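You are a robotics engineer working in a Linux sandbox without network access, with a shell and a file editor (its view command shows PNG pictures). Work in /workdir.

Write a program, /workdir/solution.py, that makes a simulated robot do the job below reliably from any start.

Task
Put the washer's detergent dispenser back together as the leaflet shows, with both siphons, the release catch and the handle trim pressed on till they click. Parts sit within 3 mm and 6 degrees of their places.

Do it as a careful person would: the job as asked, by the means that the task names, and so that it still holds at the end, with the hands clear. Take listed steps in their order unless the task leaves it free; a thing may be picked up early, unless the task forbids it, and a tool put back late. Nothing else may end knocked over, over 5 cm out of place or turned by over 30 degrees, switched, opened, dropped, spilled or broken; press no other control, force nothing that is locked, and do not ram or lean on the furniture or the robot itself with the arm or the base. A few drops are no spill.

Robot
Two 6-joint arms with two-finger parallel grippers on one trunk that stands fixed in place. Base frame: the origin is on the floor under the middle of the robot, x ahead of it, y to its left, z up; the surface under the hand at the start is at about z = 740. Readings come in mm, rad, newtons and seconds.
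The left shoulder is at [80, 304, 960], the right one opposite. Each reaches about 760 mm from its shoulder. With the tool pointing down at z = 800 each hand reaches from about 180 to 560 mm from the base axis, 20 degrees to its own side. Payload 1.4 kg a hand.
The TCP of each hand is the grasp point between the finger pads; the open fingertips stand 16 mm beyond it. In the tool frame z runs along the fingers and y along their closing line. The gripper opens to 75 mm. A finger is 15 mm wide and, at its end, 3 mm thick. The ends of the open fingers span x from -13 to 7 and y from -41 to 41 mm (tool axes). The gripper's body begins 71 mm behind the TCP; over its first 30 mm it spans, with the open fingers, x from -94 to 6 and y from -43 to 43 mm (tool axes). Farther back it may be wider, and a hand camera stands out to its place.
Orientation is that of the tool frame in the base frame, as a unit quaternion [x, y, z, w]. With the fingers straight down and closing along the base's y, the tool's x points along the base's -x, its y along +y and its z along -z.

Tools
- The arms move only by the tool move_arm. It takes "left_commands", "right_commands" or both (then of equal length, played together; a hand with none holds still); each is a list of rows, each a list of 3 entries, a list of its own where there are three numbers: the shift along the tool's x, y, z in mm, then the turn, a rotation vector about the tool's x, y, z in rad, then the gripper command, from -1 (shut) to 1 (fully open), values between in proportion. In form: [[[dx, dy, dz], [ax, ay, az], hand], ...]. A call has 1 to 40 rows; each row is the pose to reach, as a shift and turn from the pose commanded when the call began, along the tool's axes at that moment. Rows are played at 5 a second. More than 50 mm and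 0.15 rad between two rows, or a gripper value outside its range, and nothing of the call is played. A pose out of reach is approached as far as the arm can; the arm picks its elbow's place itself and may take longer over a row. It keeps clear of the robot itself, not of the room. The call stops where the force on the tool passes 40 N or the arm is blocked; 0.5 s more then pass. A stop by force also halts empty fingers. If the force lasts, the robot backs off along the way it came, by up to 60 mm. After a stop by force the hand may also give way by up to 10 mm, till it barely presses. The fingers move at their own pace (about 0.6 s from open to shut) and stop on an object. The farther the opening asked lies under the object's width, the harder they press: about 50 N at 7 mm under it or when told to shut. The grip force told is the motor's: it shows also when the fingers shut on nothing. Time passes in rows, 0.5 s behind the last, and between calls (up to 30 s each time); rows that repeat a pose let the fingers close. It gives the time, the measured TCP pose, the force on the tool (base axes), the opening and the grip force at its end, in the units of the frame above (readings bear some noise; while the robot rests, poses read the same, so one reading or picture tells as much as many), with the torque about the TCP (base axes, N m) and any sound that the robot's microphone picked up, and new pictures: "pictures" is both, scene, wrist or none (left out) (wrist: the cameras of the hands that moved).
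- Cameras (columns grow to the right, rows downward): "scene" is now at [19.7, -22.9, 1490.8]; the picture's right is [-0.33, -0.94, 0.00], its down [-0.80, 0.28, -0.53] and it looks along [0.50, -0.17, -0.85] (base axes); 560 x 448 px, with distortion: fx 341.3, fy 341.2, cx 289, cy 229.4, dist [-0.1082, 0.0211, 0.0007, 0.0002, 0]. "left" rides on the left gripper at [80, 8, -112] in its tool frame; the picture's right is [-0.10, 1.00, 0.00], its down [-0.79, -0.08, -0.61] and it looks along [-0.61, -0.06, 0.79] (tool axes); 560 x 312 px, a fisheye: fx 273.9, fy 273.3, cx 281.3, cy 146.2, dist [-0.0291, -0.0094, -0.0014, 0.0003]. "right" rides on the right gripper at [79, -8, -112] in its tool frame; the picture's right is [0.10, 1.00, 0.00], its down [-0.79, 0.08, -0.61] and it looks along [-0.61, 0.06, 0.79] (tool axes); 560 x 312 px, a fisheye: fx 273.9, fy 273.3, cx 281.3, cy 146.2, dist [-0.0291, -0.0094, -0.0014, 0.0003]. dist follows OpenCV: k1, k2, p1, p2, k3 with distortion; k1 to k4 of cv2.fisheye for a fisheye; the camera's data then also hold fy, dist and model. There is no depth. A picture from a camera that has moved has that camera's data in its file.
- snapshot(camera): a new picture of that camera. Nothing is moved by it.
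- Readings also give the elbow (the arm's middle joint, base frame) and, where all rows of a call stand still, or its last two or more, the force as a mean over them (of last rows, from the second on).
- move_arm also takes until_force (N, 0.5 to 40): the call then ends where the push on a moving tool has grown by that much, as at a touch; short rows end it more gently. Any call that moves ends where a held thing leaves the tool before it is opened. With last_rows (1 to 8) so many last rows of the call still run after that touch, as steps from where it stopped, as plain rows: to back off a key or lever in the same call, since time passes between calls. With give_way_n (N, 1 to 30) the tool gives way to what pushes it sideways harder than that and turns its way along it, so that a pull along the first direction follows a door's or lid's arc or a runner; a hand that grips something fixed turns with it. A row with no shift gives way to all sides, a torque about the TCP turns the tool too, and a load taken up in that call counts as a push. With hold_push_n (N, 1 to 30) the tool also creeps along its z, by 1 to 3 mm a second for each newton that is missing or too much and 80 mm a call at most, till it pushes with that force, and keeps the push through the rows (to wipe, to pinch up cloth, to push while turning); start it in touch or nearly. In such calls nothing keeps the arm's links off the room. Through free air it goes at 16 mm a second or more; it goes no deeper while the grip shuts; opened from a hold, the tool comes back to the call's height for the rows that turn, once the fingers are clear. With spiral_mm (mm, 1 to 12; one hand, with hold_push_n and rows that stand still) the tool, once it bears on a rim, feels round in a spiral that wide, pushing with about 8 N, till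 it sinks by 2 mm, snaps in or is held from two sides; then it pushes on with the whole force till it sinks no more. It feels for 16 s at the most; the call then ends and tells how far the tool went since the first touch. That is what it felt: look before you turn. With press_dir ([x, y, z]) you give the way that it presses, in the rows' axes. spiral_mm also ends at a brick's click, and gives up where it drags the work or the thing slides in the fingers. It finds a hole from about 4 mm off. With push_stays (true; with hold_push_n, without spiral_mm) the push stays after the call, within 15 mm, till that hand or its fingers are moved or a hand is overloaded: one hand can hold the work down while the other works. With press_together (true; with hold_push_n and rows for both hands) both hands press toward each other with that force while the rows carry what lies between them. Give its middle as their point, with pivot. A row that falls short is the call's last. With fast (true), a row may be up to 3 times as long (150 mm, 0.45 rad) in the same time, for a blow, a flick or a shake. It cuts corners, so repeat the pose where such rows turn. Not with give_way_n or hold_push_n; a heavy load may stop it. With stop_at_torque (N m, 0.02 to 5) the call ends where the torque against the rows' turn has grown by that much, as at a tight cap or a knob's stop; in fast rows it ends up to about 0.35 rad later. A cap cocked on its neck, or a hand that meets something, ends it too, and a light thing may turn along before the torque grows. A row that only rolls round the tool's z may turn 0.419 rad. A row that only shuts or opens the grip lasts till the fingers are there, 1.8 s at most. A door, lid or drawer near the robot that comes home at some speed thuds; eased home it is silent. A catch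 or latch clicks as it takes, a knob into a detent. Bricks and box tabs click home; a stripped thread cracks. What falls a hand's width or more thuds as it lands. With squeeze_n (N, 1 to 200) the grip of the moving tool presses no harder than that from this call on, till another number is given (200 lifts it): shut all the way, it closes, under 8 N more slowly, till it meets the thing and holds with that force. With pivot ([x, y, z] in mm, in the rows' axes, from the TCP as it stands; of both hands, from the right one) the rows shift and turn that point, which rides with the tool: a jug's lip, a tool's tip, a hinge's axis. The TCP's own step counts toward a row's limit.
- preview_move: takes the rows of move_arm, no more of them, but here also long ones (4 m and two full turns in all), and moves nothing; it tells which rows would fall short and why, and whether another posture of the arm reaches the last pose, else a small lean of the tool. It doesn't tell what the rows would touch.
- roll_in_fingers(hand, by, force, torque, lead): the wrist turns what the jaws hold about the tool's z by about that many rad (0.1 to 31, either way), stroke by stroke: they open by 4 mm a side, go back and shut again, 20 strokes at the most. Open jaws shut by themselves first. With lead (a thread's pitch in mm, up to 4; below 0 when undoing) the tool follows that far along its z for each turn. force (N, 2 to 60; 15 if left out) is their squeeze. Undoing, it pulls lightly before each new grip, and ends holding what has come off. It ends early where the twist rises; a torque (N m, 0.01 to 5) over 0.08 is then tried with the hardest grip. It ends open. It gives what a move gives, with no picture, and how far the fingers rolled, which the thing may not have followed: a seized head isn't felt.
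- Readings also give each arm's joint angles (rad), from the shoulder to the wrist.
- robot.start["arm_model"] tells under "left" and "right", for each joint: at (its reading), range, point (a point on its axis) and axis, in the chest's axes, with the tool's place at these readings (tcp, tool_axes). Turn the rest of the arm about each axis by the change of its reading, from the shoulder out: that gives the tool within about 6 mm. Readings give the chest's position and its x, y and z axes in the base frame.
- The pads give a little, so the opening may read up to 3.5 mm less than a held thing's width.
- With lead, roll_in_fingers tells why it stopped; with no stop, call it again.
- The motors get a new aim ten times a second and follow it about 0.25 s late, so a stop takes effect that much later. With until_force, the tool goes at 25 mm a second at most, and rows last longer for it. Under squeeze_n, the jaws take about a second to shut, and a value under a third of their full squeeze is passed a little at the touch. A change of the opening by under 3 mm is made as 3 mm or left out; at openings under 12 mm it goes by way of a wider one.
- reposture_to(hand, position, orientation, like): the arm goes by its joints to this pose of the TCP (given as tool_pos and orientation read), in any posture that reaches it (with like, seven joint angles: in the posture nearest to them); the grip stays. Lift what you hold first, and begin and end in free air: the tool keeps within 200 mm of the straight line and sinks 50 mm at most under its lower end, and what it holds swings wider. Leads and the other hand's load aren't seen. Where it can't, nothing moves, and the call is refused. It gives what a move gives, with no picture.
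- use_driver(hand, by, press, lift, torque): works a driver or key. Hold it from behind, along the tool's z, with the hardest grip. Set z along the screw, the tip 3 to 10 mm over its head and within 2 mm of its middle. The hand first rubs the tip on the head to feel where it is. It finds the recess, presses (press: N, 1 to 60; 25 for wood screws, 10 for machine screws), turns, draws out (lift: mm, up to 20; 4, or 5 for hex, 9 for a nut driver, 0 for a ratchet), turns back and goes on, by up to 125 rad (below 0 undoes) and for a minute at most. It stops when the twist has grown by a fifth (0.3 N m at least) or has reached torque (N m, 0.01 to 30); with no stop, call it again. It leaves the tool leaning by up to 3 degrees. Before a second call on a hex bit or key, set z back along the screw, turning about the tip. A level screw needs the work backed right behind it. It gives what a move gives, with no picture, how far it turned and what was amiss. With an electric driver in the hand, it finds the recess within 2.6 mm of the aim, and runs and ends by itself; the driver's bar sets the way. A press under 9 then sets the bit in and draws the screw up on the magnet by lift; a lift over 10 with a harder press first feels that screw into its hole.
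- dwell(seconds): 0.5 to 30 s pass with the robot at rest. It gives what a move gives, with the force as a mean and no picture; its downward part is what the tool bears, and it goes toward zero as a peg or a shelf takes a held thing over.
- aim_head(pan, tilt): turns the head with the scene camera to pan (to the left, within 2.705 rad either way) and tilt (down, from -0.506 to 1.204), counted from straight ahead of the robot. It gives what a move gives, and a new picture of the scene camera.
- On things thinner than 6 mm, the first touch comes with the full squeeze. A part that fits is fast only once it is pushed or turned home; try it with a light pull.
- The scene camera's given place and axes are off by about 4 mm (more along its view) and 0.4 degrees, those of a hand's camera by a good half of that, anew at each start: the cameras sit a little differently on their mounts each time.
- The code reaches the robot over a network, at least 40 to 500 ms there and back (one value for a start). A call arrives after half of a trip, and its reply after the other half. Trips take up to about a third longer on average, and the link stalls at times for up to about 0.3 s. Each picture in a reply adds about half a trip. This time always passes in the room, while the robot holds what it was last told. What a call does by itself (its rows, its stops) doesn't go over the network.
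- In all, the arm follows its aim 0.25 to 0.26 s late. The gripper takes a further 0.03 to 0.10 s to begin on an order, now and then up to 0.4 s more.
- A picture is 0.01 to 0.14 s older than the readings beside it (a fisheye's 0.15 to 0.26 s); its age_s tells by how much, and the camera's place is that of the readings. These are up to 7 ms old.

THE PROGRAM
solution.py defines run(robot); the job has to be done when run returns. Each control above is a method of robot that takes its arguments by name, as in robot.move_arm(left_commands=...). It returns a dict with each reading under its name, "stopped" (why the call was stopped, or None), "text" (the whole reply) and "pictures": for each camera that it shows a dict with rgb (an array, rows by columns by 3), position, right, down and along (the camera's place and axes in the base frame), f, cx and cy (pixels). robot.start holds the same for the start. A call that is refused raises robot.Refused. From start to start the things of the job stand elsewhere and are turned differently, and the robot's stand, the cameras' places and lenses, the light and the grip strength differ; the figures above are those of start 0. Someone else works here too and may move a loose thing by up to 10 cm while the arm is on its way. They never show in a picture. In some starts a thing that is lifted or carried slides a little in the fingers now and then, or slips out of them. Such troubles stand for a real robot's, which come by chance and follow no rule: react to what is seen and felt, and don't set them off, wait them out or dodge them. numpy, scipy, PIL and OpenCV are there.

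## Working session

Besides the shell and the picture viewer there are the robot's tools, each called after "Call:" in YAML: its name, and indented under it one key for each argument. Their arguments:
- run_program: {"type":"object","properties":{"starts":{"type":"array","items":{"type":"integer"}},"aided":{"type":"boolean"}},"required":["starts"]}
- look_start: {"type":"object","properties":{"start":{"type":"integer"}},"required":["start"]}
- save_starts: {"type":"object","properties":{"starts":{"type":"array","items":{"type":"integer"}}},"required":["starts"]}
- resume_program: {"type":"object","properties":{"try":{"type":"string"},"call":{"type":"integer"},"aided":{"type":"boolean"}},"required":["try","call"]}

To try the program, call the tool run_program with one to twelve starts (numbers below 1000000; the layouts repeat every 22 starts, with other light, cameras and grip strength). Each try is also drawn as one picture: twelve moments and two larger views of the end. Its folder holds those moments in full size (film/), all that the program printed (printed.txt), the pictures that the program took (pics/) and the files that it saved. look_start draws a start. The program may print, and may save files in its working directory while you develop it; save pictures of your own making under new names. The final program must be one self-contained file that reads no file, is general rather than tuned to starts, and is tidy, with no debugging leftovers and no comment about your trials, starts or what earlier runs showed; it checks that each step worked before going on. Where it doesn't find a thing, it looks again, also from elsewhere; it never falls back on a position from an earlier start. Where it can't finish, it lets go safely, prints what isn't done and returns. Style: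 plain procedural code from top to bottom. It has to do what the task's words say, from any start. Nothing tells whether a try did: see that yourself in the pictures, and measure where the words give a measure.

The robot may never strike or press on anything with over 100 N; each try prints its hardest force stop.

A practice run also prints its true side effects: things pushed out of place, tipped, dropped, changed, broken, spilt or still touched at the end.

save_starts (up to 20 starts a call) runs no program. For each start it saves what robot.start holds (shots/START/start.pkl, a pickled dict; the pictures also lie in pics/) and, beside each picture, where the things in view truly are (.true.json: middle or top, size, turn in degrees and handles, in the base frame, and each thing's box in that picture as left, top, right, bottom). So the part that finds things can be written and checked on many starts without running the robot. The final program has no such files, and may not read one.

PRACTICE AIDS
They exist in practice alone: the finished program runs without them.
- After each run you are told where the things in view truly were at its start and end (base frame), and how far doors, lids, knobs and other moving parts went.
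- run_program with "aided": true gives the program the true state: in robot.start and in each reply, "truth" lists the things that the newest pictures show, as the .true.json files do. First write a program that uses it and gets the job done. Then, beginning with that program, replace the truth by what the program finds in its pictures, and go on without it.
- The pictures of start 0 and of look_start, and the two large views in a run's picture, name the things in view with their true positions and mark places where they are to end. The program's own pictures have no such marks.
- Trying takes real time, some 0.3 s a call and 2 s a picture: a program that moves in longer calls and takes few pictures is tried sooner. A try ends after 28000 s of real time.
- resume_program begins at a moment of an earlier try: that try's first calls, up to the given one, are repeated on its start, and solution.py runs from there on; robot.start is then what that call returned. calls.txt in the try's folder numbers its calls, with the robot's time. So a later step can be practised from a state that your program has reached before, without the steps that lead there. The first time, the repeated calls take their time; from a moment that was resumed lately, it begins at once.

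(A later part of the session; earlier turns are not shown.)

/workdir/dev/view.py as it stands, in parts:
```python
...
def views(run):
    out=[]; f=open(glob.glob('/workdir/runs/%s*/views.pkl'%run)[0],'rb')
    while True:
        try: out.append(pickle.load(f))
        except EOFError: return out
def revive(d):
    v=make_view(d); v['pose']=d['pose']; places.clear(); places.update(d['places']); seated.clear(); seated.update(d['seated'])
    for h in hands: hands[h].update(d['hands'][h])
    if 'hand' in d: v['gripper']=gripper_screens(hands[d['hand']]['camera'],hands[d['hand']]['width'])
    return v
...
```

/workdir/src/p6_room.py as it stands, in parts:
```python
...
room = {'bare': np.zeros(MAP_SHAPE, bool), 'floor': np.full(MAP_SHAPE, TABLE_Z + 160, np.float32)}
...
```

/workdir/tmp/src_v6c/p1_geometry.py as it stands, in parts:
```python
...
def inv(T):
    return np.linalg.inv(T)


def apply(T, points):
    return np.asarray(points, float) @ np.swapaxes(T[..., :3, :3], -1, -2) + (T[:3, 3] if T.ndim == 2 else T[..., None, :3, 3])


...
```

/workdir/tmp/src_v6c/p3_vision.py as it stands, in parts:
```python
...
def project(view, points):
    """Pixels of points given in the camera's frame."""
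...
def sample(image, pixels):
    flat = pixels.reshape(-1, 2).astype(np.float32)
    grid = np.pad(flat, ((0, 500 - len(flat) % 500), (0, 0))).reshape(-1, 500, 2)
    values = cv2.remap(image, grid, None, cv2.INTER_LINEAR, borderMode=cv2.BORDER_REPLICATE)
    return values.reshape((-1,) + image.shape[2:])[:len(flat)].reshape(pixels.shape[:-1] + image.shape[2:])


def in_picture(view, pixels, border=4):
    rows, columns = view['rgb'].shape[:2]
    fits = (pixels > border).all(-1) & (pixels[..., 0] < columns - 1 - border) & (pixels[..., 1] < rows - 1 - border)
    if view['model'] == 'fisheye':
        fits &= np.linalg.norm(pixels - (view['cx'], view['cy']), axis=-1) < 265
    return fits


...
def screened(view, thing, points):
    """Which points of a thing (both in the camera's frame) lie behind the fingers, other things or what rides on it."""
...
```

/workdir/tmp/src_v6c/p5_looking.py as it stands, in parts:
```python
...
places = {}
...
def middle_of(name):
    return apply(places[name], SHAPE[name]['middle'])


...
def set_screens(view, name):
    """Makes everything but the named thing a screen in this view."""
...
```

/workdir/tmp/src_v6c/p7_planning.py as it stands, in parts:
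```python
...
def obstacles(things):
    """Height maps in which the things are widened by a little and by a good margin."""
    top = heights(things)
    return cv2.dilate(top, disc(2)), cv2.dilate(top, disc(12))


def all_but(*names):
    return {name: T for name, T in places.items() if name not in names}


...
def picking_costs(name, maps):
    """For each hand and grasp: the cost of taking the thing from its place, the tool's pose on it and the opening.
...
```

View /workdir/tmp/v.png

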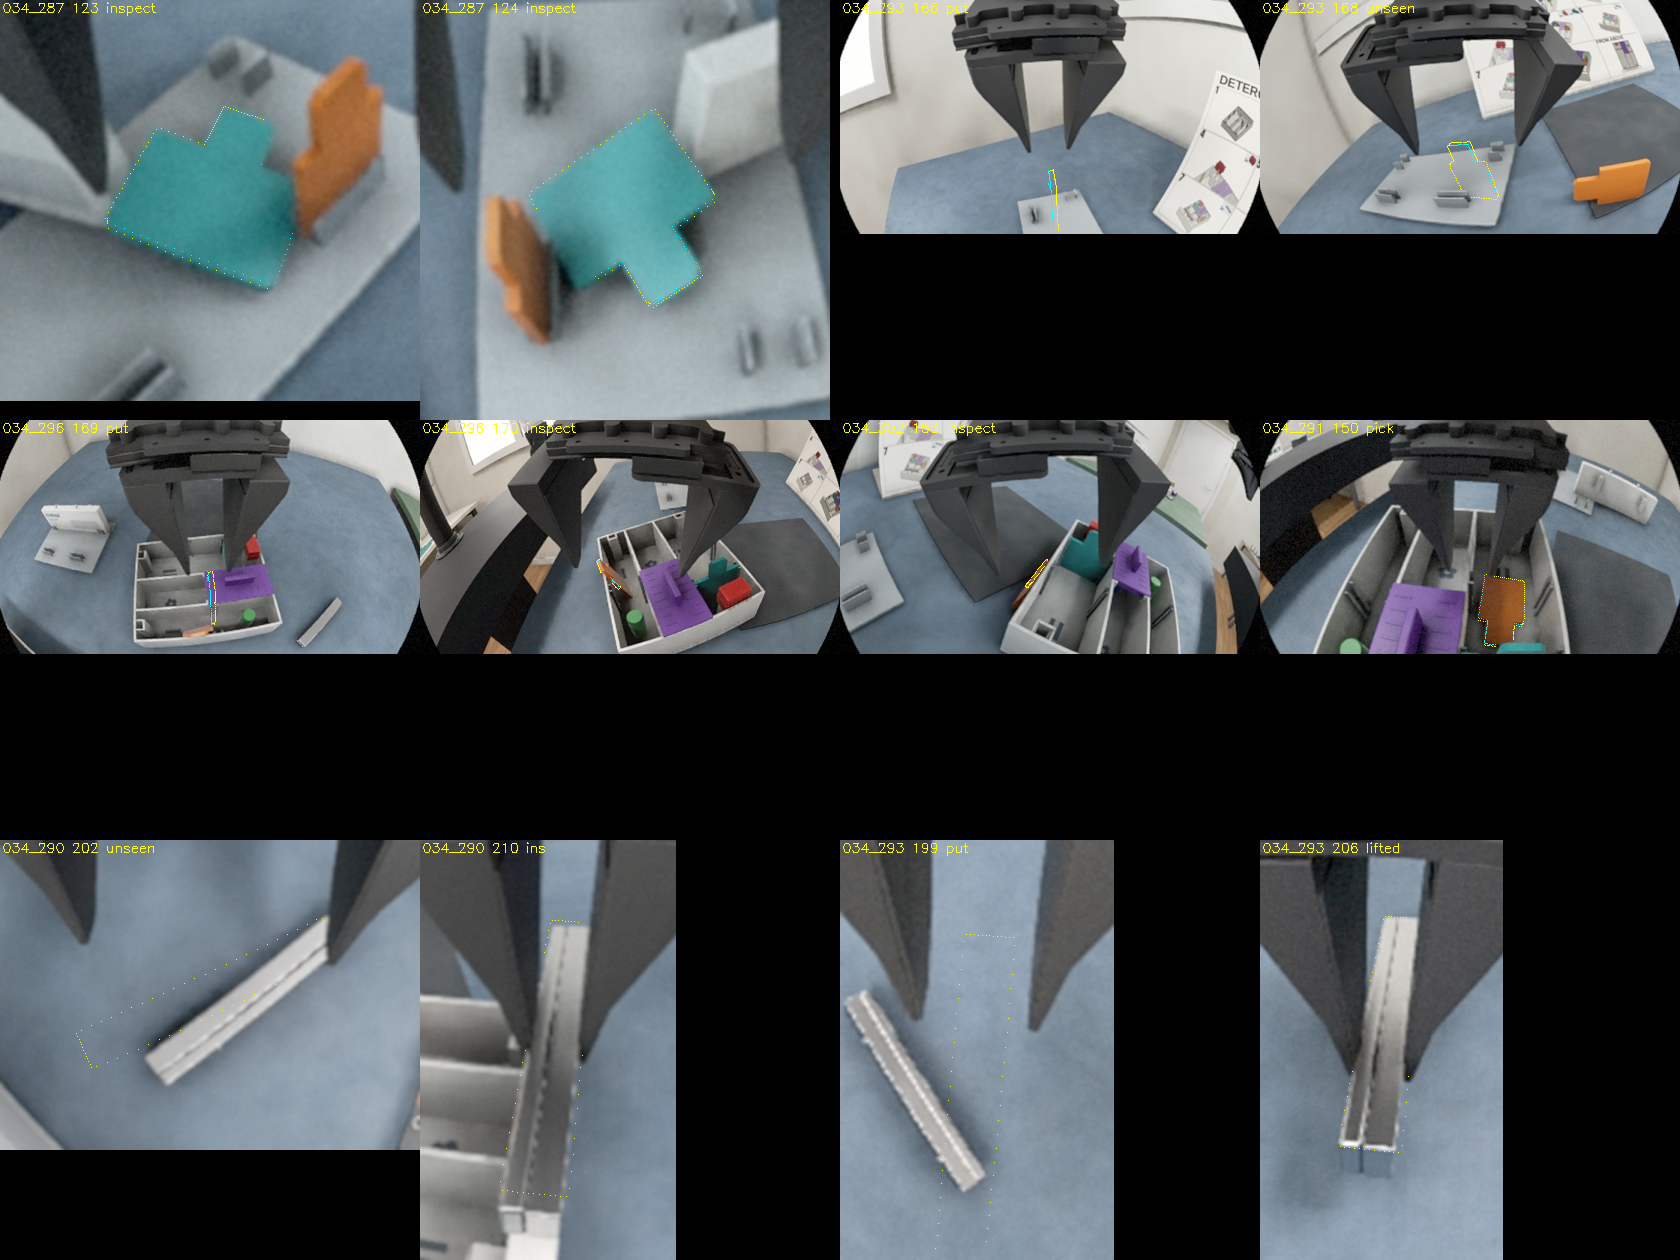

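```bash
cd /workdir && cat > tmp/t2.py <<'E'
import sys,zlib,time; A=sys.argv; __name__='x'; exec(open('/workdir/dev/view.py').read())
V=views('034_start287')
for i in (124,):
  v=revive(V[i]); room.update(pickle.loads(zlib.decompress(V[i]['room']))); n='gel flap'; print(V[i]['tag'],middle_of(n))
  for ex in ((),('bleach baffle',),('front panel',),('bleach baffle','front panel')):
    print(ex,picking_costs(n,obstacles(all_but(n,*ex)))[0].min())
# seam profile
n='handle trim'
for run in ('034_start290','034_start293','032_start265','032_start284'):
    V=views(run)
    for i,d in enumerate(V):
        if d['tag']=='lifted' and d['hands'][d['hand']]['load']==n and i<480:
            v=revive(d); set_screens(v,n); T=inv(v['pose'])@places[n]
            pts=np.array([[(x,y,15) for y in np.arange(-5,5.1,1)] for x in np.arange(-50,51,2.)]); seen=apply(T,pts.reshape(-1,3)); px=project(v,seen)
            ok=(~screened(v,T,seen)&in_picture(v,px)).reshape(pts.shape[:2]).all(1); val=sample(v['log'].mean(2),px).reshape(pts.shape[:2])[ok]
            print(run[-3:],i,'%.1f'%d['hands'][d['hand']]['width'],ok.sum(),(np.abs(np.diff(val,axis=1)).mean(0)*100).round().astype(int))
E
python tmp/t2.py; grep -n "plan drag\|  drag\|NO MOVE\|inspect gel" runs/034_start287/printed.txt | cut -c1-200
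```

```text
inspect [563.83 313.05 758.36]
() inf
('bleach baffle',) 0.586976
('front panel',) inf
('bleach baffle', 'front panel') 0.586976
290 10 15.1 51 [8 6 4 2 1 2 3 2 1 2]
290 200 15.1 51 [2 2 3 2 2 3 3 4 6 7]
290 209 13.2 30 [ 2  2  2  3 10 35 27 23 12 13]
290 252 13.2 33 [ 8  9 14 32 13 13  2  4  4  3]
290 300 13.2 33 [ 2  3  4  2 13  9 33 19 13  7]
290 350 13.0 30 [ 9  8  5  5  6 28 12 20 13 12]
290 405 13.2 33 [ 1  1  1  2 15 18 25 15  5 11]
290 450 13.0 25 [20  4  6  6  8 12 32 30 54  8]
293 198 15.6 46 [2 2 2 2 2 2 2 4 5 5]
293 206 13.2 16 [ 5  2  3  2 10 17 42 40 30 17]
293 263 13.1 28 [ 7  3  2  2  2 16 22 51 22  9]
293 319 13.0 31 [ 5  2  2  2  2 23 19 43 17  8]
293 381 13.0 13 [ 7 17 40 19 36  3  4  3  4  5]
293 432 13.0 34 [ 3  2  2  2  3  9 12 18  4  7]
265 17 15.1 51 [8 9 6 4 3 4 4 3 3 4]
265 177 15.1 51 [3 4 3 4 3 3 4 6 7 8]
284 17 15.1 51 [3 3 3 2 2 1 2 4 6 7]
284 174 15.1 51 [6 6 5 3 2 2 4 3 4 4]
206:inspect gel flap left 0.78 [527.1 387.9 778.8] [-0. -0.  1.]
217:#122 inspect gel flap left 0.74 [563.8 309.7 758.6] [-0.3 -0.9 -0. ]
218:#123 inspect gel flap left 0.76 [563.8 313.  758.4] [-0.3 -0.9 -0. ]
219:#124 plan drag gel flap inf 60 None
220:plan gel flap inf NO MOVE
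```

```bash
cd /workdir && wc -l src/*.py && cat dev/build.sh
```

```text
   121 src/p1_geometry.py
   147 src/p2_shapes.py
   251 src/p3_vision.py
   129 src/p4_moves.py
   186 src/p5_looking.py
   245 src/p6_room.py
   373 src/p7_planning.py
   585 src/p8_skills.py
   117 src/p9_run.py
  2154 total
#!/bin/bash
# dev build (with logging); "final" strips the DEV lines
cd /workdir
if [ "$1" = final ]; then cat src/p*.py | grep -v '# DEV$' > solution.py; else cat src/p*.py dev/log.py "$@" > solution.py; fi
python -c "import ast;ast.parse(open('solution.py').read())"; python -m pyflakes solution.py 2>/dev/null | head; wc -l solution.py
```

```bash
cd /workdir && cat src/p9*.py && cat src/p8*.py
```

```text
# ---------------------------------------------------------------- the job

THINGS = ['leaflet', 'dispenser', 'front panel', 'rest', 'gel flap', 'bleach baffle', 'softener cover', 'release catch',
          'blue siphon', 'green siphon', 'handle trim']


def carry_out(robot, move):
    """Picks a thing up and puts it down or in, as planned."""
    globals()['MOVE'] = move  # DEV
    hand, name = move['hand'], move['name']
    attempts.setdefault(('take', name), []).append((hand, (places[name] @ move['pick'])[:3, :3]))
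    if not pick(robot, move):
        return
    del attempts['take', name]
    if not move['home']:
        put_down(robot, hand, move['goal'], move['gap'])
        return
    attempts.setdefault(('seat', name), []).append((hand, (places['dispenser'] @ move['goal'] @ move['held'])[:3, :3]))
    if not insert(robot, hand, move['goal']):
        LOG('PUT BACK', name)  # DEV
        put_down(robot, hand, *plan_laying_by(hand))
    elif make_fast(robot, hand, move['goal'], move['gap']):
        del attempts['seat', name]
        seated[name] = move['goal']
        place('dispenser', places['dispenser'])
        LOG('SEATED', name, 'clicked', heard['click'], 't=%.0f' % NOW[0])  # DEV


def move_aside(robot, name, cells_wanted, body):
    move = plan_part(name, body, cells_wanted) if find(robot, name) else None
    if move:
        carry_out(robot, move)
    return move is not None


def arrange_dispenser(robot, worth):
    """Stands the dispenser where the hands can best work on it, if that is worth so much; gives whether anything was moved."""
    moved = False
    for _ in range(8):
        move = plan_dispenser(worth) if 'dispenser' in places else None
        if move is None:
            break
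        site = ground_under(apply(move['goal'], DISPENSER_GROUND))
        in_way = [name for name in in_the_way(site) if not is_over_dispenser(name)]
        if not in_way:
            carry_out(robot, move)
            find(robot, 'dispenser')
            worth = max(worth, 1.5)
        elif not move_aside(robot, in_way[0], site, move['goal']):
            break
        moved = True
    return moved


def fit_part(robot, name):
    """Brings a part home, making room first where it has to; gives whether it is home."""
    for attempt in range(16):
        if name in seated or not ('dispenser' in places or find(robot, 'dispenser')) or not find(robot, name):
            break
        if attempt % 4 < 3 and drag(robot, name):
            continue
        move = plan_part(name, places['dispenser'])
        if move:
            carry_out(robot, move)
            continue
        needed = room_to_take_plates()
        in_way = [other for other in in_the_way(needed) if other not in PLATES] if name in PLATES else []
        if not (move_aside(robot, in_way[0], needed, places['dispenser']) if in_way else arrange_dispenser(robot, 5)):
            break
    return name in seated


def check_all(robot):
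    """Looks whether the cover and the plates have stayed on their seats; those that haven't count as loose again."""
    hand = min(hands, key=lambda hand: np.linalg.norm(middle_of('dispenser') - arm_base(hand)))
    poses, _, cost = viewpoints(hand, middle_of('dispenser'), 215, ['dispenser', *PARTS])
    for name in [name for name in seated if name in HUES and name not in CLICKING and len(poses)]:
        if not sits_home(robot, hand, look_from(robot, hand, poses[cost.argmin()]), name, seated[name]):
            del seated[name]


def assemble(robot):
    survey(robot, [name for name in THINGS if name not in places])
    if 'dispenser' in places and not seated:
        arrange_dispenser(robot, 0)
    if all(fit_part(robot, name) for name in PARTS):
        check_all(robot)
        all(fit_part(robot, name) for name in PARTS)


def clear_hands(robot):
    """Puts down whatever is still held and parks both arms."""
    for hand, state in hands.items():
        if state['load']:
            put_down(robot, hand, *plan_laying_by(hand))
    for hand in hands:
        park(robot, hand)


def run(robot):
    wake(robot)
    for _ in range(3):
        try:
            assemble(robot)
            break
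        except Exception as trouble:
            import traceback; LOG('CRASH', traceback.format_exc())  # DEV
            print('A step could not be taken:', repr(trouble))
        finally:
            clear_hands(robot)
    undone = [name for name in PARTS if name not in seated]
    print('Not fitted: ' + ', '.join(undone) if undone else 'All parts are fitted.')
    if 'dispenser' in places:
        x, y, _ = middle_of('dispenser')
        if not see_dispenser(make_view(robot.aim_head(pan=np.arctan2(y, x), tilt=0.98)['pictures']['scene']), 14):
            print('With the hands clear, the dispenser is not seen where it was left.')
    LOG('t=%.0f' % NOW[0], '\n' + '.' * 2500)  # DEV
# ---------------------------------------------------------------- getting about

def bulk_of(hand):
    """Points all round the hand and what it holds, in the tool's frame."""
    state = hands[hand]
    load = [apply(state['held'], footprint(state['load']))] if state['load'] else []
    return np.concatenate([finger_points(max(state['opening'], state['width'])), BODY_POINTS] + load)


def raised(hand, T, lift):
    """A pose about that much higher, drawn in and leaned as far as the arm needs."""
    if lift <= 0:
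        return T
    q = joints_for(hand, shifted(T, Z * lift))[0]
    q += max(0, 0.6 - q[2]) * np.array([0, -0.5, 1, -0.5, 0, 0])
    return tool_for(hand, np.clip(q, JOINT_LOW + 0.08, JOINT_HIGH - 0.08))


def route(hand, start, end, lowest):
    """The lowest way between two poses that clears everything, and by how much it does."""
    points, load = bulk_of(hand), hands[hand]['load']
    top, best = obstacles(all_but(load, *(seated if load == 'dispenser' else ())))[1], (-np.inf, [])
    for level in np.arange(lowest, 220, 32):
        first, last = (raised(hand, T, TABLE_Z + level - apply(true_pose_at(hand, T), points)[:, 2].min()) for T in (start, end))
        across = arc(hand, first, last)
        clear = headroom(apply(np.array([true_pose_at(hand, T) for T in across]), points), top).min()
        if clear > best[0]:
            best = clear, (arc(hand, start, first) if first is not start else []) + across + (arc(hand, last, end) if last is not end else [])
        if clear > 25:
            break
    return best


def park_pose(hand):
    return pose((190, 440 * SIDE[hand], 1000), DOWN)


def has_lost(hand):
    """Whether the thing that the hand took up has left its fingers."""
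    state = hands[hand]
    return bool(state['load']) and state['width'] < max(1.0, state['gripped'] - 4)


def go_to(robot, hand, end, pictures='none'):
    """Takes the hand through the free air to a pose as its motors read it, higher up if it is held up on the way."""
    state = hands[hand]
    for lowest in (35, 130):
        start = state['aim']
        clear, path = route(hand, start, end, lowest)
        for swing in (0, -0.5, 0.5) if clear < 15 else ():
            via = turned(pose(arm_base(hand) + (270, 0, 0), DOWN), Z * swing, arm_base(hand))
            there, back = route(hand, start, via, lowest), route(hand, via, end, lowest)
            if min(there[0], back[0]) > clear + 5:
                clear, path = min(there[0], back[0]), there[1] + back[1]
        LOG('tight route', clear) if clear < 15 else None  # DEV
        reply = play(robot, hand, path + [end] * 2, pictures)
        if not state['short'] or has_lost(hand) or np.linalg.norm((state['read'] - end)[:3, 3]) < 25:
            break
    return reply


def park(robot, hand):
    if np.linalg.norm((hands[hand]['aim'] - park_pose(hand))[:3, 3]) > 15:
        go_to(robot, hand, park_pose(hand))


def travel(robot, hand, target):
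    """Takes the tool to a true pose in free air, with the other arm out of the way; gives the view from there."""
    park(robot, OTHER[hand])
    return hand_view(robot, hand, go_to(robot, hand, shifted(reading_for(hand, target), Z * 4), 'wrist'))


def step_to(robot, hand, target, pace=10.0):
    return hand_view(robot, hand, slide(robot, hand, target, pace, 'wrist'))


def upward(T):
    """The steepest way up that keeps a thing between the open fingers of a tool at this pose."""
    return unit(Z - T[:3, 1] * T[2, 1])


def come_again(robot, hand, end, up=Z):
    """Backs off and comes down to a commanded pose always the same way, so that the joints' friction cancels out."""
    aim = hands[hand]['aim']
    aside = unit(np.cross(Z, end[:3, 3] - arm_base(hand)))
    clear = shifted(aim, up * max(0, end[2, 3] + 3 - aim[2, 3]))
    top, halfway = shifted(end, up * 13 - 3 * aside * np.sign(aside @ places['dispenser'][:3, 1])), shifted(end, up * 6)
    path = line(hand, aim, clear, 12) + line(hand, clear, top, 12) + [top] + line(hand, top, halfway, 5) + line(hand, halfway, end, 5) + [end]
    return hand_view(robot, hand, play(robot, hand, path, 'wrist'))


# ---------------------------------------------------------------- looking closely

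looked_along = {}  # the lines of sight that were tried on a thing since it was last moved


def viewpoints(hand, target, distance, unseen=()):
    """Tool poses from which the hand's camera has a point in sight, with their lines of sight and a cost."""
    camera = hands[hand]['camera']
    ray = camera[:3, :3] @ (0, -np.sin(12 * DEG), np.cos(12 * DEG))
    R = postures(hand, target, (-15, 0, 15, 30, 45), (-20, 0, 20), (-90, -45, 0, 45, 90))
    far = np.repeat(distance + np.array([0, 40, 90, 150, 230]), len(R))
    R = np.tile(R, (5, 1, 1))
    sight = R @ ray
    T = pose(target - sight * far[:, None] - R @ camera[:3, 3], R)
    clear = headroom(apply(T, np.concatenate([finger_points(75), BODY_POINTS])), obstacles(places)[1]) > 28
    hidden = headroom(target - sight[:, None] * np.arange(10, 160, 4)[:, None], obstacles(all_but(*unseen))[0]) < 5
    cost = arm_cost(hand, T, 0) + far / 150 + 2 * hidden + 1.5 * (1 + sight[:, 2])
    usable = clear & np.isfinite(cost)
    return T[usable], sight[usable], cost[usable]


def look_from(robot, hand, T):
    hands[hand]['opening'] = 75.0
    view = travel(robot, hand, T)
    see_landmarks(view)
    return view


def calibrate(robot, hand):
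    """Looks at the dispenser and the slotted rest from several postures to learn the errors of the arm's joints."""
    visited = []
    while hands[hand]['looks'] < 5 and len(visited) < 7:
        rest_is_near = 'rest' in places and np.linalg.norm(middle_of('rest') - arm_base(hand)) < 720
        name = 'rest' if len(visited) in (2, 3) and rest_is_near else 'dispenser'
        poses, _, cost = viewpoints(hand, middle_of(name), 220, [name, *PARTS])
        if not len(poses):
            visited.append(np.full(6, 9.0))
            continue
        joints = joints_for(hand, poses)[0]
        novelty = np.min([np.linalg.norm((joints - q) * (2, 2, 1, 1, 1.5, 0.7), axis=1) for q in visited], 0) if visited else 0
        k = np.argmin(cost - 1.5 * np.minimum(novelty, 1.3))
        visited.append(joints[k])
        view = look_from(robot, hand, poses[k])
        LOG('calib', hand, name, hands[hand]['looks'], places[name][:3, 3], hands[hand]['drift'][:6] / DEG, hands[hand]['drift'][6:])  # DEV
        SHOW(view, 'calib')  # DEV


def mouth_shows(view, name):
    """Whether the end of a part that faces the camera is the one with the hole; gives that and whether it was taken to be."""
    T, height = inv(view['pose']) @ places[name], SHAPE[name]['size'][2]
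    end = height * (inv(T)[2, 3] > height / 2)
    spots = [(r * np.cos(a), r * np.sin(a), end) for a in np.arange(16) * np.pi / 8 for r in (1, 2.5, 3.5, 4.5, 5.2)]
    dark, middling, bright = np.percentile(sample(view['colour'].sum(2), project(view, apply(T, spots))), (8, 50, 92))
    LOG('mouth', name, end, '%.2f' % ((bright - dark) / middling))  # DEV
    return bright - dark > 0.6 * middling, end == 0


def recognise(view, name):
    """Finds a loose thing near its known place, however it lies; gives how well it fits and its pose."""
    if is_over_dispenser(name) or is_propped(name, places[name]):
        fit = see(view, name, 10, (-8, 0, 8), 4)
        if credible(view, name, fit, places[name])[0] > 0.62 and may_lie(name, places[name]):
            return fit, places[name]
    found = [credible(view, name, *locate(view, name, [middle_of(name)], 25, [places[name][2, :3]]))]
    if found[0][0] < 0.85:
        spots = [middle_of(name)] + [spot for spot in likely_spots(view, name)[:3] if np.linalg.norm(spot - middle_of(name)) < 160]
        found.append(credible(view, name, *locate(view, name, spots[:1 if found[0][0] > 0.7 else 4], 30, RESTS[name])))
    fit, T = found[-1] if found[-1][0] > found[0][0] + 0.08 else found[0]
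    if fit < 0.8 and name in HUES and len(colour_patch(view, name)):
        found.append(locate_propped(view, name))
    elif fit < 0.8 and name == 'front panel':
        askew, better, _ = best_fit(view, name, [T], pose(apply(T, SHAPE[name]['middle'])), 10, 8, 8)
        found.append((better - 0.1, askew))
    return found[-1] if found[-1][0] > fit + 0.08 else (fit, T)


def inspect(robot, name, rounds=3):
    """Has a close look at how a loose thing lies; gives whether it was there."""
    hand = min(hands, key=lambda hand: np.linalg.norm(middle_of(name) - arm_base(hand)))
    calibrate(robot, hand)
    poses, sight, cost = viewpoints(hand, middle_of(name), 150 if SHAPE[name]['size'].max() < 150 else 215, [name])
    along = np.abs(sight @ places[name][:3, 2 if name in HOLLOW else 1])
    if name in HOLLOW or name in PLATES:
        cost += (10 if name in HOLLOW else 6) * np.clip(0.6 - along, 0, 1)
    elif name == 'front panel' and places[name][2, 2] > 0.9:
        cost += 6 * np.clip(along - 0.2, 0, 1)  # to see on which side its hooks are
    for _ in range(min(2, len(poses))):
        k = np.argmin(cost + 1.5 * sum(sight @ earlier > 0.85 for earlier in looked_along.setdefault(name, [])))
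        looked_along[name].append(sight[k])
        view, before = look_from(robot, hand, poses[k]), places[name]
        fit, T = recognise(view, name)
        LOG('inspect', name, hand, '%.2f' % fit, apply(T, SHAPE[name]['middle']), T[2, :3])  # DEV
        if fit < 0.62:
            SHOW(view, 'unseen')  # DEV
            continue
        place(name, T)
        SHOW(view, 'inspect')  # DEV
        if name == 'dispenser':
            see(view, name, 8, (0,), 2)
        if is_on_guide(name):
            return True
        if name in HOLLOW:
            hollow, expected = mouth_shows(view, name)
            if hollow != expected:
                place(name, T @ pose(Z * SHAPE[name]['size'][2], turn(X * np.pi)))
        if not is_over_dispenser(name) and not is_propped(name, T):
            settle(name)
        moved = np.linalg.norm(middle_of(name) - apply(before, SHAPE[name]['middle']))
        if rounds > 1 and (moved > 35 or abs(T[:3, 2] @ before[:3, 2]) < 0.87):
            looked_along[name].clear()
< truncated lines 319-392 >
...ol(hand))[:3, 3]
        if k == 4 or (k > 1 and np.linalg.norm(off[:2]) < 1.8 and abs(off[2]) < 1.2):
            break
        if k < 2:
            view = step_to(robot, hand, shifted(target, back * 18 * (k == 0)), 10 - 3 * k)
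        else:
            view = come_again(robot, hand, lag(hand) @ target, up)
    if np.ptp(apply(places[name], SHAPE[name]['corners'])[:, 2]) < 8:
        touch_down(robot, hand, 3)
    set_jaws(robot, hand, 0)
    looked_along.pop(name, None)
    seen = inv(tool(hand)) @ places[name]
    axes = turn(aligning((seen @ move['held'])[:3, 1], Y)) @ seen[:3, :3]
    grip = pose(apply(seen, move['point']) * (1, 0, 1) - axes @ move['point'], axes)
    state.update(load=name, grip=grip, held=grip, gripped=state['width'], origin=places[name])
    LOG('  shut', state['width'], fmt(grip @ move['held']))  # DEV
    landmarks.pop('rest' if name in PLATES else name, None)
    if abs(state['width'] - move['width']) < 3.5 and not has_lost(hand):
        view = step_to(robot, hand, shifted(tool(hand), Z * (PARTS[name][1] + 15 if is_over_dispenser(name) else 40)))
        if not has_lost(hand):
            fit = see_load(view, just_taken=True)
            LOG('  lifted %.2f' % fit, state['width'], fmt(state['held'] @ move['held']))  # DEV
            SHOW(view, 'lifted')  # DEV
            return True
        place(name, state['origin'])
    let_go(robot, hand, move['opening'] - state['width'])
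    return False


def drag(robot, name):
    """Draws a thing that is hard to take over the table with the shut fingertips; gives whether there was a way to try."""
    plan = plan_dragging(name)
    if plan is None:
        return False
    hand, touch, way = plan
    calibrate(robot, hand)
    hands[hand]['opening'] = 0.0
    view = travel(robot, hand, shifted(places[name] @ touch, Z * 35))
    for height in (18, 6):
        fit = see(view, name, 12, (-6, 0, 6), 1, 0.4)
        LOG('  drag %.2f' % fit, fmt(inv(tool(hand)) @ places[name] @ touch))  # DEV
        SHOW(view, 'drag')  # DEV
        if fit < 0.3 and height > 10:
            return True
        view = step_to(robot, hand, shifted(within_reach(hand, places[name] @ touch), Z * height), 7)
    SHOW(view, 'drag')  # DEV
    touch_down(robot, hand, 5)
    bear(robot, hand, -Z * 3)
    SHOW(hand_view(robot, hand, {}), 'drag')  # DEV
    slide(robot, hand, shifted(tool(hand), way), 7)
    SHOW(hand_view(robot, hand, {}), 'drag')  # DEV
    play(robot, hand, line(hand, hands[hand]['aim'], shifted(hands[hand]['read'], Z * 45), 10))
    place(name, shifted(places[name], 0.6 * way))
    looked_along.pop(name, None)
    attempts.pop(('take', name), None)
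    return True


def let_go(robot, hand, gap):
    """Opens the fingers by a gap and draws the hand up; gives the view from there."""
    state = hands[hand]
    set_jaws(robot, hand, min(state['width'] + gap + 1.5, 75))
    state['load'] = None
    return step_to(robot, hand, shifted(tool(hand), upward(tool(hand)) * 45))


def put_down(robot, hand, goal, gap):
    """Stands the held thing on the table at a pose."""
    state = hands[hand]
    name = state['load']
    if not has_lost(hand):
        view = travel(robot, hand, shifted(goal, Z * 30) @ inv(state['held']))
    if not has_lost(hand):
        fit = see_load(view)
        LOG('  over spot %.2f' % fit, state['width'], fmt(state['held'] @ inv(state['grip'])))  # DEV
        SHOW(view, 'over')  # DEV
        slide(robot, hand, shifted(goal, Z * 16) @ inv(state['held']))
        slide(robot, hand, shifted(goal, Z * 4) @ inv(state['held']), 4)
        touch_down(robot, hand, 6)
        LOG('  down', fmt(inv(goal) @ tool(hand) @ state['held']))  # DEV
        place(name, tool(hand) @ state['held'])
        level = state['read'][2, 3]
        lower(robot, hand, -4)
        # A thin plate stays upright best when it is let go just clear of the table.
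        for _ in range(4 * (name in PLATES)):
            if state['read'][2, 3] < level + 1.5:
                lower(robot, hand, -2)
    LOG('LOST', name, state['width']) if has_lost(hand) else None  # DEV
    view = let_go(robot, hand, gap)
    SHOW(view, 'put')  # DEV
    settle(name)


# ---------------------------------------------------------------- fitting

OFFSET_STEP = 0.25
OFFSETS = (np.moveaxis(np.indices((73, 73)), 0, -1) - 36) * OFFSET_STEP


def off_seat(hand, seat):
    """How far the held part is from its seat, along the dispenser's axes."""
    return (inv(places['dispenser']) @ tool(hand) @ hands[hand]['held'] - seat)[:3, 3]


def tool_over(hand, seat, offset):
    return places['dispenser'] @ shifted(seat, offset) @ inv(hands[hand]['held'])


def finger_room(hand, seat):
    """How far the fingers stay above everything when the part is home as it sits in the hand now."""
    state, T = hands[hand], tool_over(hand, seat, (0, 0, 0))
    clear = headroom(apply(T, finger_points(state['width'] + 3)), heights(all_but(state['load'])))
    LOG('    finger room', clear, arm_cost(hand, T, 0)) if clear < 0 else None  # DEV
    return clear if np.isfinite(arm_cost(hand, T, 0)) else -np.inf


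def see_dispenser(view, reach):
    """Measures the dispenser, and by its panel once that is on, as the trim goes there; gives whether it is in its place."""
    fit = see(view, 'dispenser', reach, (-3, 0, 3) if reach > 4 else (0,), 2)
    if fit <= 0.5 and reach < 14:
        fit = see(view, 'dispenser', 14, (-4, 0, 4), 2)
    if 'front panel' in seated and see(view, 'front panel', 6, (0,), 1, 0.65) > 0.65:
        place('dispenser', places['front panel'] @ inv(seated['front panel']))
        fit += 0.3
    view['fit'] = fit  # DEV
    return fit > 0.5


def see_both(view, seat, reach=4.0):
    """Measures the held part and the dispenser; gives whether both are still there."""
    hand = view['hand']
    if has_lost(hand):
        return False
    found = see_dispenser(view, reach)
    fit = see_load(view, off_seat(hand, seat)[2] > PARTS[hands[hand]['load']][1] - 4)
    LOG('  ins %.2f %.2f' % (view['fit'], fit), off_seat(hand, seat), to_step(inv(places['dispenser'] @ seat) @ tool(hand) @ hands[hand]['held'])[3:] / DEG, 'hand', hands[hand]['width'], fmt(hands[hand]['held'] @ inv(hands[hand]['grip'])))  # DEV
    SHOW(view, 'ins')  # DEV
    return found


def likeliest_spot(landings, sunk, error, sight, play):
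    """Where the guide most likely is, given where the part came down so far and where it sank.

    Pictures err mostly along the line of sight, so an error in the guide's height also tells of one sideways.
    """
    away = OFFSETS - 0.7 * np.clip(error, -4, 4) * sight[:2] / max(sight[2], 60)
    along, across = away @ unit(sight[:2]), away @ unit(np.cross(Z, sight)[:2])
    odds = sum(share / (a * b) * np.exp(-0.5 * ((along / a) ** 2 + (across / b) ** 2)) for share, a, b in ((0.8, 1.9, 1.0), (0.2, 3.5, 2.5)))
    for landing, sank in zip(landings, sunk):
        slips_in = 0.01 + 0.92 / (1 + np.exp(5 * (np.linalg.norm((OFFSETS - landing[:2]) / play, axis=-1) - 1)))
        odds = odds * (slips_in if sank else 1 - slips_in)
    odds = cv2.GaussianBlur(odds, (0, 0), sigmaX=0.7 * play[1] / OFFSET_STEP, sigmaY=0.7 * play[0] / OFFSET_STEP)
    return OFFSETS[np.unravel_index(odds.argmax(), odds.shape)]


def seek(robot, hand, seat, view):
    """Taps the part lightly on its guide, spot by spot, till it sinks onto it; gives the height it sank from, or None."""
    state = hands[hand]
    _, entry, play = PARTS[state['load']]
    landings, spot, level, tries, drop = [], np.zeros(2), entry - 2.0, 0, 0.55 * min(entry, 8)
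    while len(landings) < 30:
        if not see_both(view, seat) or finger_room(hand, seat) < -3 - 0.3 * entry:
            break
        hover, trim, tries = off_seat(hand, seat), lag(hand), tries + 1
        if tries > 3 or (np.linalg.norm(hover[:2] - spot) < 0.3 + 0.4 * tries + 0.6 * bool(landings) and hover[2] < max(level, entry) + 8):
            lower(robot, hand, hover[2] - level + 5)
            if level - 5.5 < off_seat(hand, seat)[2] < level - 1 + 3 * (not landings):
                lower(robot, hand, 4)
            landed = off_seat(hand, seat)
            LOG('  tap', spot, landed, 'level %.1f' % level)  # DEV
            if landed[2] < level - drop:
                return level
            landings.append((hover + landed) / 2 * (1, 1, 0) + Z * landed[2])
            tops = np.array(landings)[:, 2]
            top = np.median(tops[tops > tops.max() - 2.5])
            sight = (inv(places['dispenser']) @ view['pose'])[:3, 3] - seat[:3, 3] - Z * entry
            level, tries = max(top, entry - 2 - len(landings)), 0
            spot = likeliest_spot(landings, tops < level - drop, (top - entry) * (top > entry - 3.5), sight, play)
        view = come_again(robot, hand, trim @ tool_over(hand, seat, (*spot, max(level, entry) + 5)))
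    return None


def press(robot, hand, most, travel_left):
    """Presses straight down, harder and harder and with a little sway, till it clicks or gives way; then eases off."""
    state = hands[hand]
    start, first, aside = state['aim'], state['read'][:3, 3], np.zeros(3)
    for k, newtons in enumerate(np.arange(5, most + 6, 2.5)):
        if heard['click']:
            break
        sway = 1.5 * np.array([np.cos(2.4 * k), np.sin(2.4 * k), 0])
        felt = bear(robot, hand, aside + sway - Z * newtons)
        aside += 0.5 * (felt + sway) * (1, 1, 0)
        moved = state['read'][:3, 3] - first
        LOG('  press %.0f' % newtons, felt, moved, heard['click'])  # DEV
        if state['short'] or felt[2] > most or -moved[2] > travel_left + 0.25 * newtons or np.linalg.norm(moved[:2]) > 8:
            break
    if not state['short']:
        eased = shifted(start, state['read'][:3, 3] - first)
        play(robot, hand, line(hand, state['aim'], eased, 8) + [eased] * 2)


def insert(robot, hand, seat):
    """Brings the held part down its guide in the dispenser; gives whether it got there."""
    name, entry = hands[hand]['load'], PARTS[hands[hand]['load']][1]
    standoff = -Y * 6 * (name == 'front panel')
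    for attempt in range(2):
        view = travel(robot, hand, tool_over(hand, seat, standoff + Z * (entry + 25)))
        see_landmarks(view)
        if see_both(view, seat, 14):
            break
        if has_lost(hand) or attempt:
            return False
        survey(robot, ['dispenser'])
        if 'dispenser' not in places or finger_room(hand, seat) == -np.inf:
            return False
    landmarks.pop('dispenser', None)
    heard['click'] = False
    level = seek(robot, hand, seat, step_to(robot, hand, tool_over(hand, seat, standoff + Z * (entry + 5))))
    if level is not None:
        home = np.clip(level - entry, 0, 4)  # the pictures put the seat as much too low as they do the guide's top
        slide(robot, hand, shifted(tool(hand), -places['dispenser'][:3, 2] * (off_seat(hand, seat)[2] - home)), 4)
        touch_down(robot, hand, 4)
        if off_seat(hand, seat)[2] > home + 4.5 and finger_room(hand, seat) > 0:
            press(robot, hand, 8, off_seat(hand, seat)[2])
            touch_down(robot, hand, 3)
        see_both(hand_view(robot, hand, {}), seat)
        off = off_seat(hand, seat)
        if not has_lost(hand) and off[2] < home + max(5, 0.5 * entry) and np.linalg.norm(off[:2]) < 6:
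            lower(robot, hand, -5)
            return True
    slide(robot, hand, shifted(tool(hand), Z * max(10, entry + 20 - off_seat(hand, seat)[2])), 6)
    return False


def press_on_top(robot, hand, name, seat):
    """Presses a part that sits on its guide home with the shut fingertips."""
    set_jaws(robot, hand, 0)
    axes, view = tool(hand)[:3, :3], hand_view(robot, hand, {})
    tip = axes @ (1.5 - np.clip(40 * axes[2, 0], -4, 4), 0, 16)
    for height in (20, 8, 8):
        see_dispenser(view, 6)
        target = pose(apply(places['dispenser'] @ seat, Z * (SHAPE[name]['size'][2] + height)) - tip, axes)
        view = come_again(robot, hand, lag(hand) @ target)
    SHOW(view, 'top')  # DEV
    touch_down(robot, hand, 6)
    press(robot, hand, 33, 3)
    lower(robot, hand, -5)
    return step_to(robot, hand, shifted(tool(hand), Z * 50))


def see_on_seat(view, name, seat):
    """Looks for a part on its seat, then above it and askew; gives how well it fits and whether it is home."""
    home = places['dispenser'] @ seat
    set_screens(view, name)
    frame = pose(apply(home, SHAPE[name]['middle']))
    T, fit, _ = best_fit(view, name, [home], frame, 5, (1.7, 1.7, 1), (0.4, 0.4, 5))
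    for lift in np.arange(3, PARTS[name][1] + 4, 6) if fit < 0.75 else ():
        other, better, _ = best_fit(view, name, [shifted(home, Z * lift)], frame, 8, (3, 3, 3), (4, 4, 6))
        if better > max(fit + 0.2, 0.6):
            T, fit = other, better - 0.1
    place(name, T)
    off = to_step(inv(home) @ T)
    LOG('  home? %s %.2f' % (name, fit), fmt(to_pose(off)))  # DEV
    SHOW(view, 'home')  # DEV
    return fit, np.linalg.norm(off[:2]) < 5.5 and off[2] < 3.5 and np.linalg.norm(off[3:]) < 6 * DEG


def sits_home(robot, hand, view, name, seat):
    """Whether the part is seen on its seat, in this view or else in others; its place is noted as it is seen."""
    poses, sight, cost = viewpoints(hand, apply(places['dispenser'] @ seat, SHAPE[name]['middle']), 170, [name, 'dispenser'])
    for attempt in range(3):
        fit, home = see_on_seat(view, name, seat) if see_dispenser(view, 8) else (0, False)
        if (home and fit > 0.55 - 0.1 * attempt) or (attempt and fit > 0.6) or attempt == 2 or not len(poses):
            return home and fit > 0.3
        k = cost.argmin()
        cost += 2 * (sight @ sight[k] > 0.85)
        view = look_from(robot, hand, poses[k])


def square_up(robot, hand, view, name, seat, gap):
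    """Grips a part again that has turned on its peg as it was let go, which turns it back into line."""
    for _ in range(3):
        if heard['click'] or not see_dispenser(view, 8) or see_on_seat(view, name, seat)[0] < 0.6:
            break
        if abs(to_step(inv(places['dispenser'] @ seat) @ places[name])[5]) < 2.5 * DEG:
            break
        LOG('SQUARE')  # DEV
        for height in (20, 2.5):
            view = come_again(robot, hand, lag(hand) @ tool_over(hand, seat, Z * height))
        SHOW(view, 'square')  # DEV
        set_jaws(robot, hand, 0)
        view = let_go(robot, hand, gap)


def make_fast(robot, hand, seat, gap):
    """Lets go of the part in its guide and sees to it that it is home; gives whether it is."""
    name = hands[hand]['load']
    place(name, places['dispenser'] @ seat)
    view = let_go(robot, hand, gap)
    if name not in CLICKING:
        return sits_home(robot, hand, view, name, seat)
    if name == 'release catch':
        square_up(robot, hand, view, name, seat, gap)
    for _ in range(3):
        if not heard['click']:
            view = press_on_top(robot, hand, name, seat)
    if see_dispenser(view, 8):
        see_on_seat(view, name, seat)
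    return heard['click']
```

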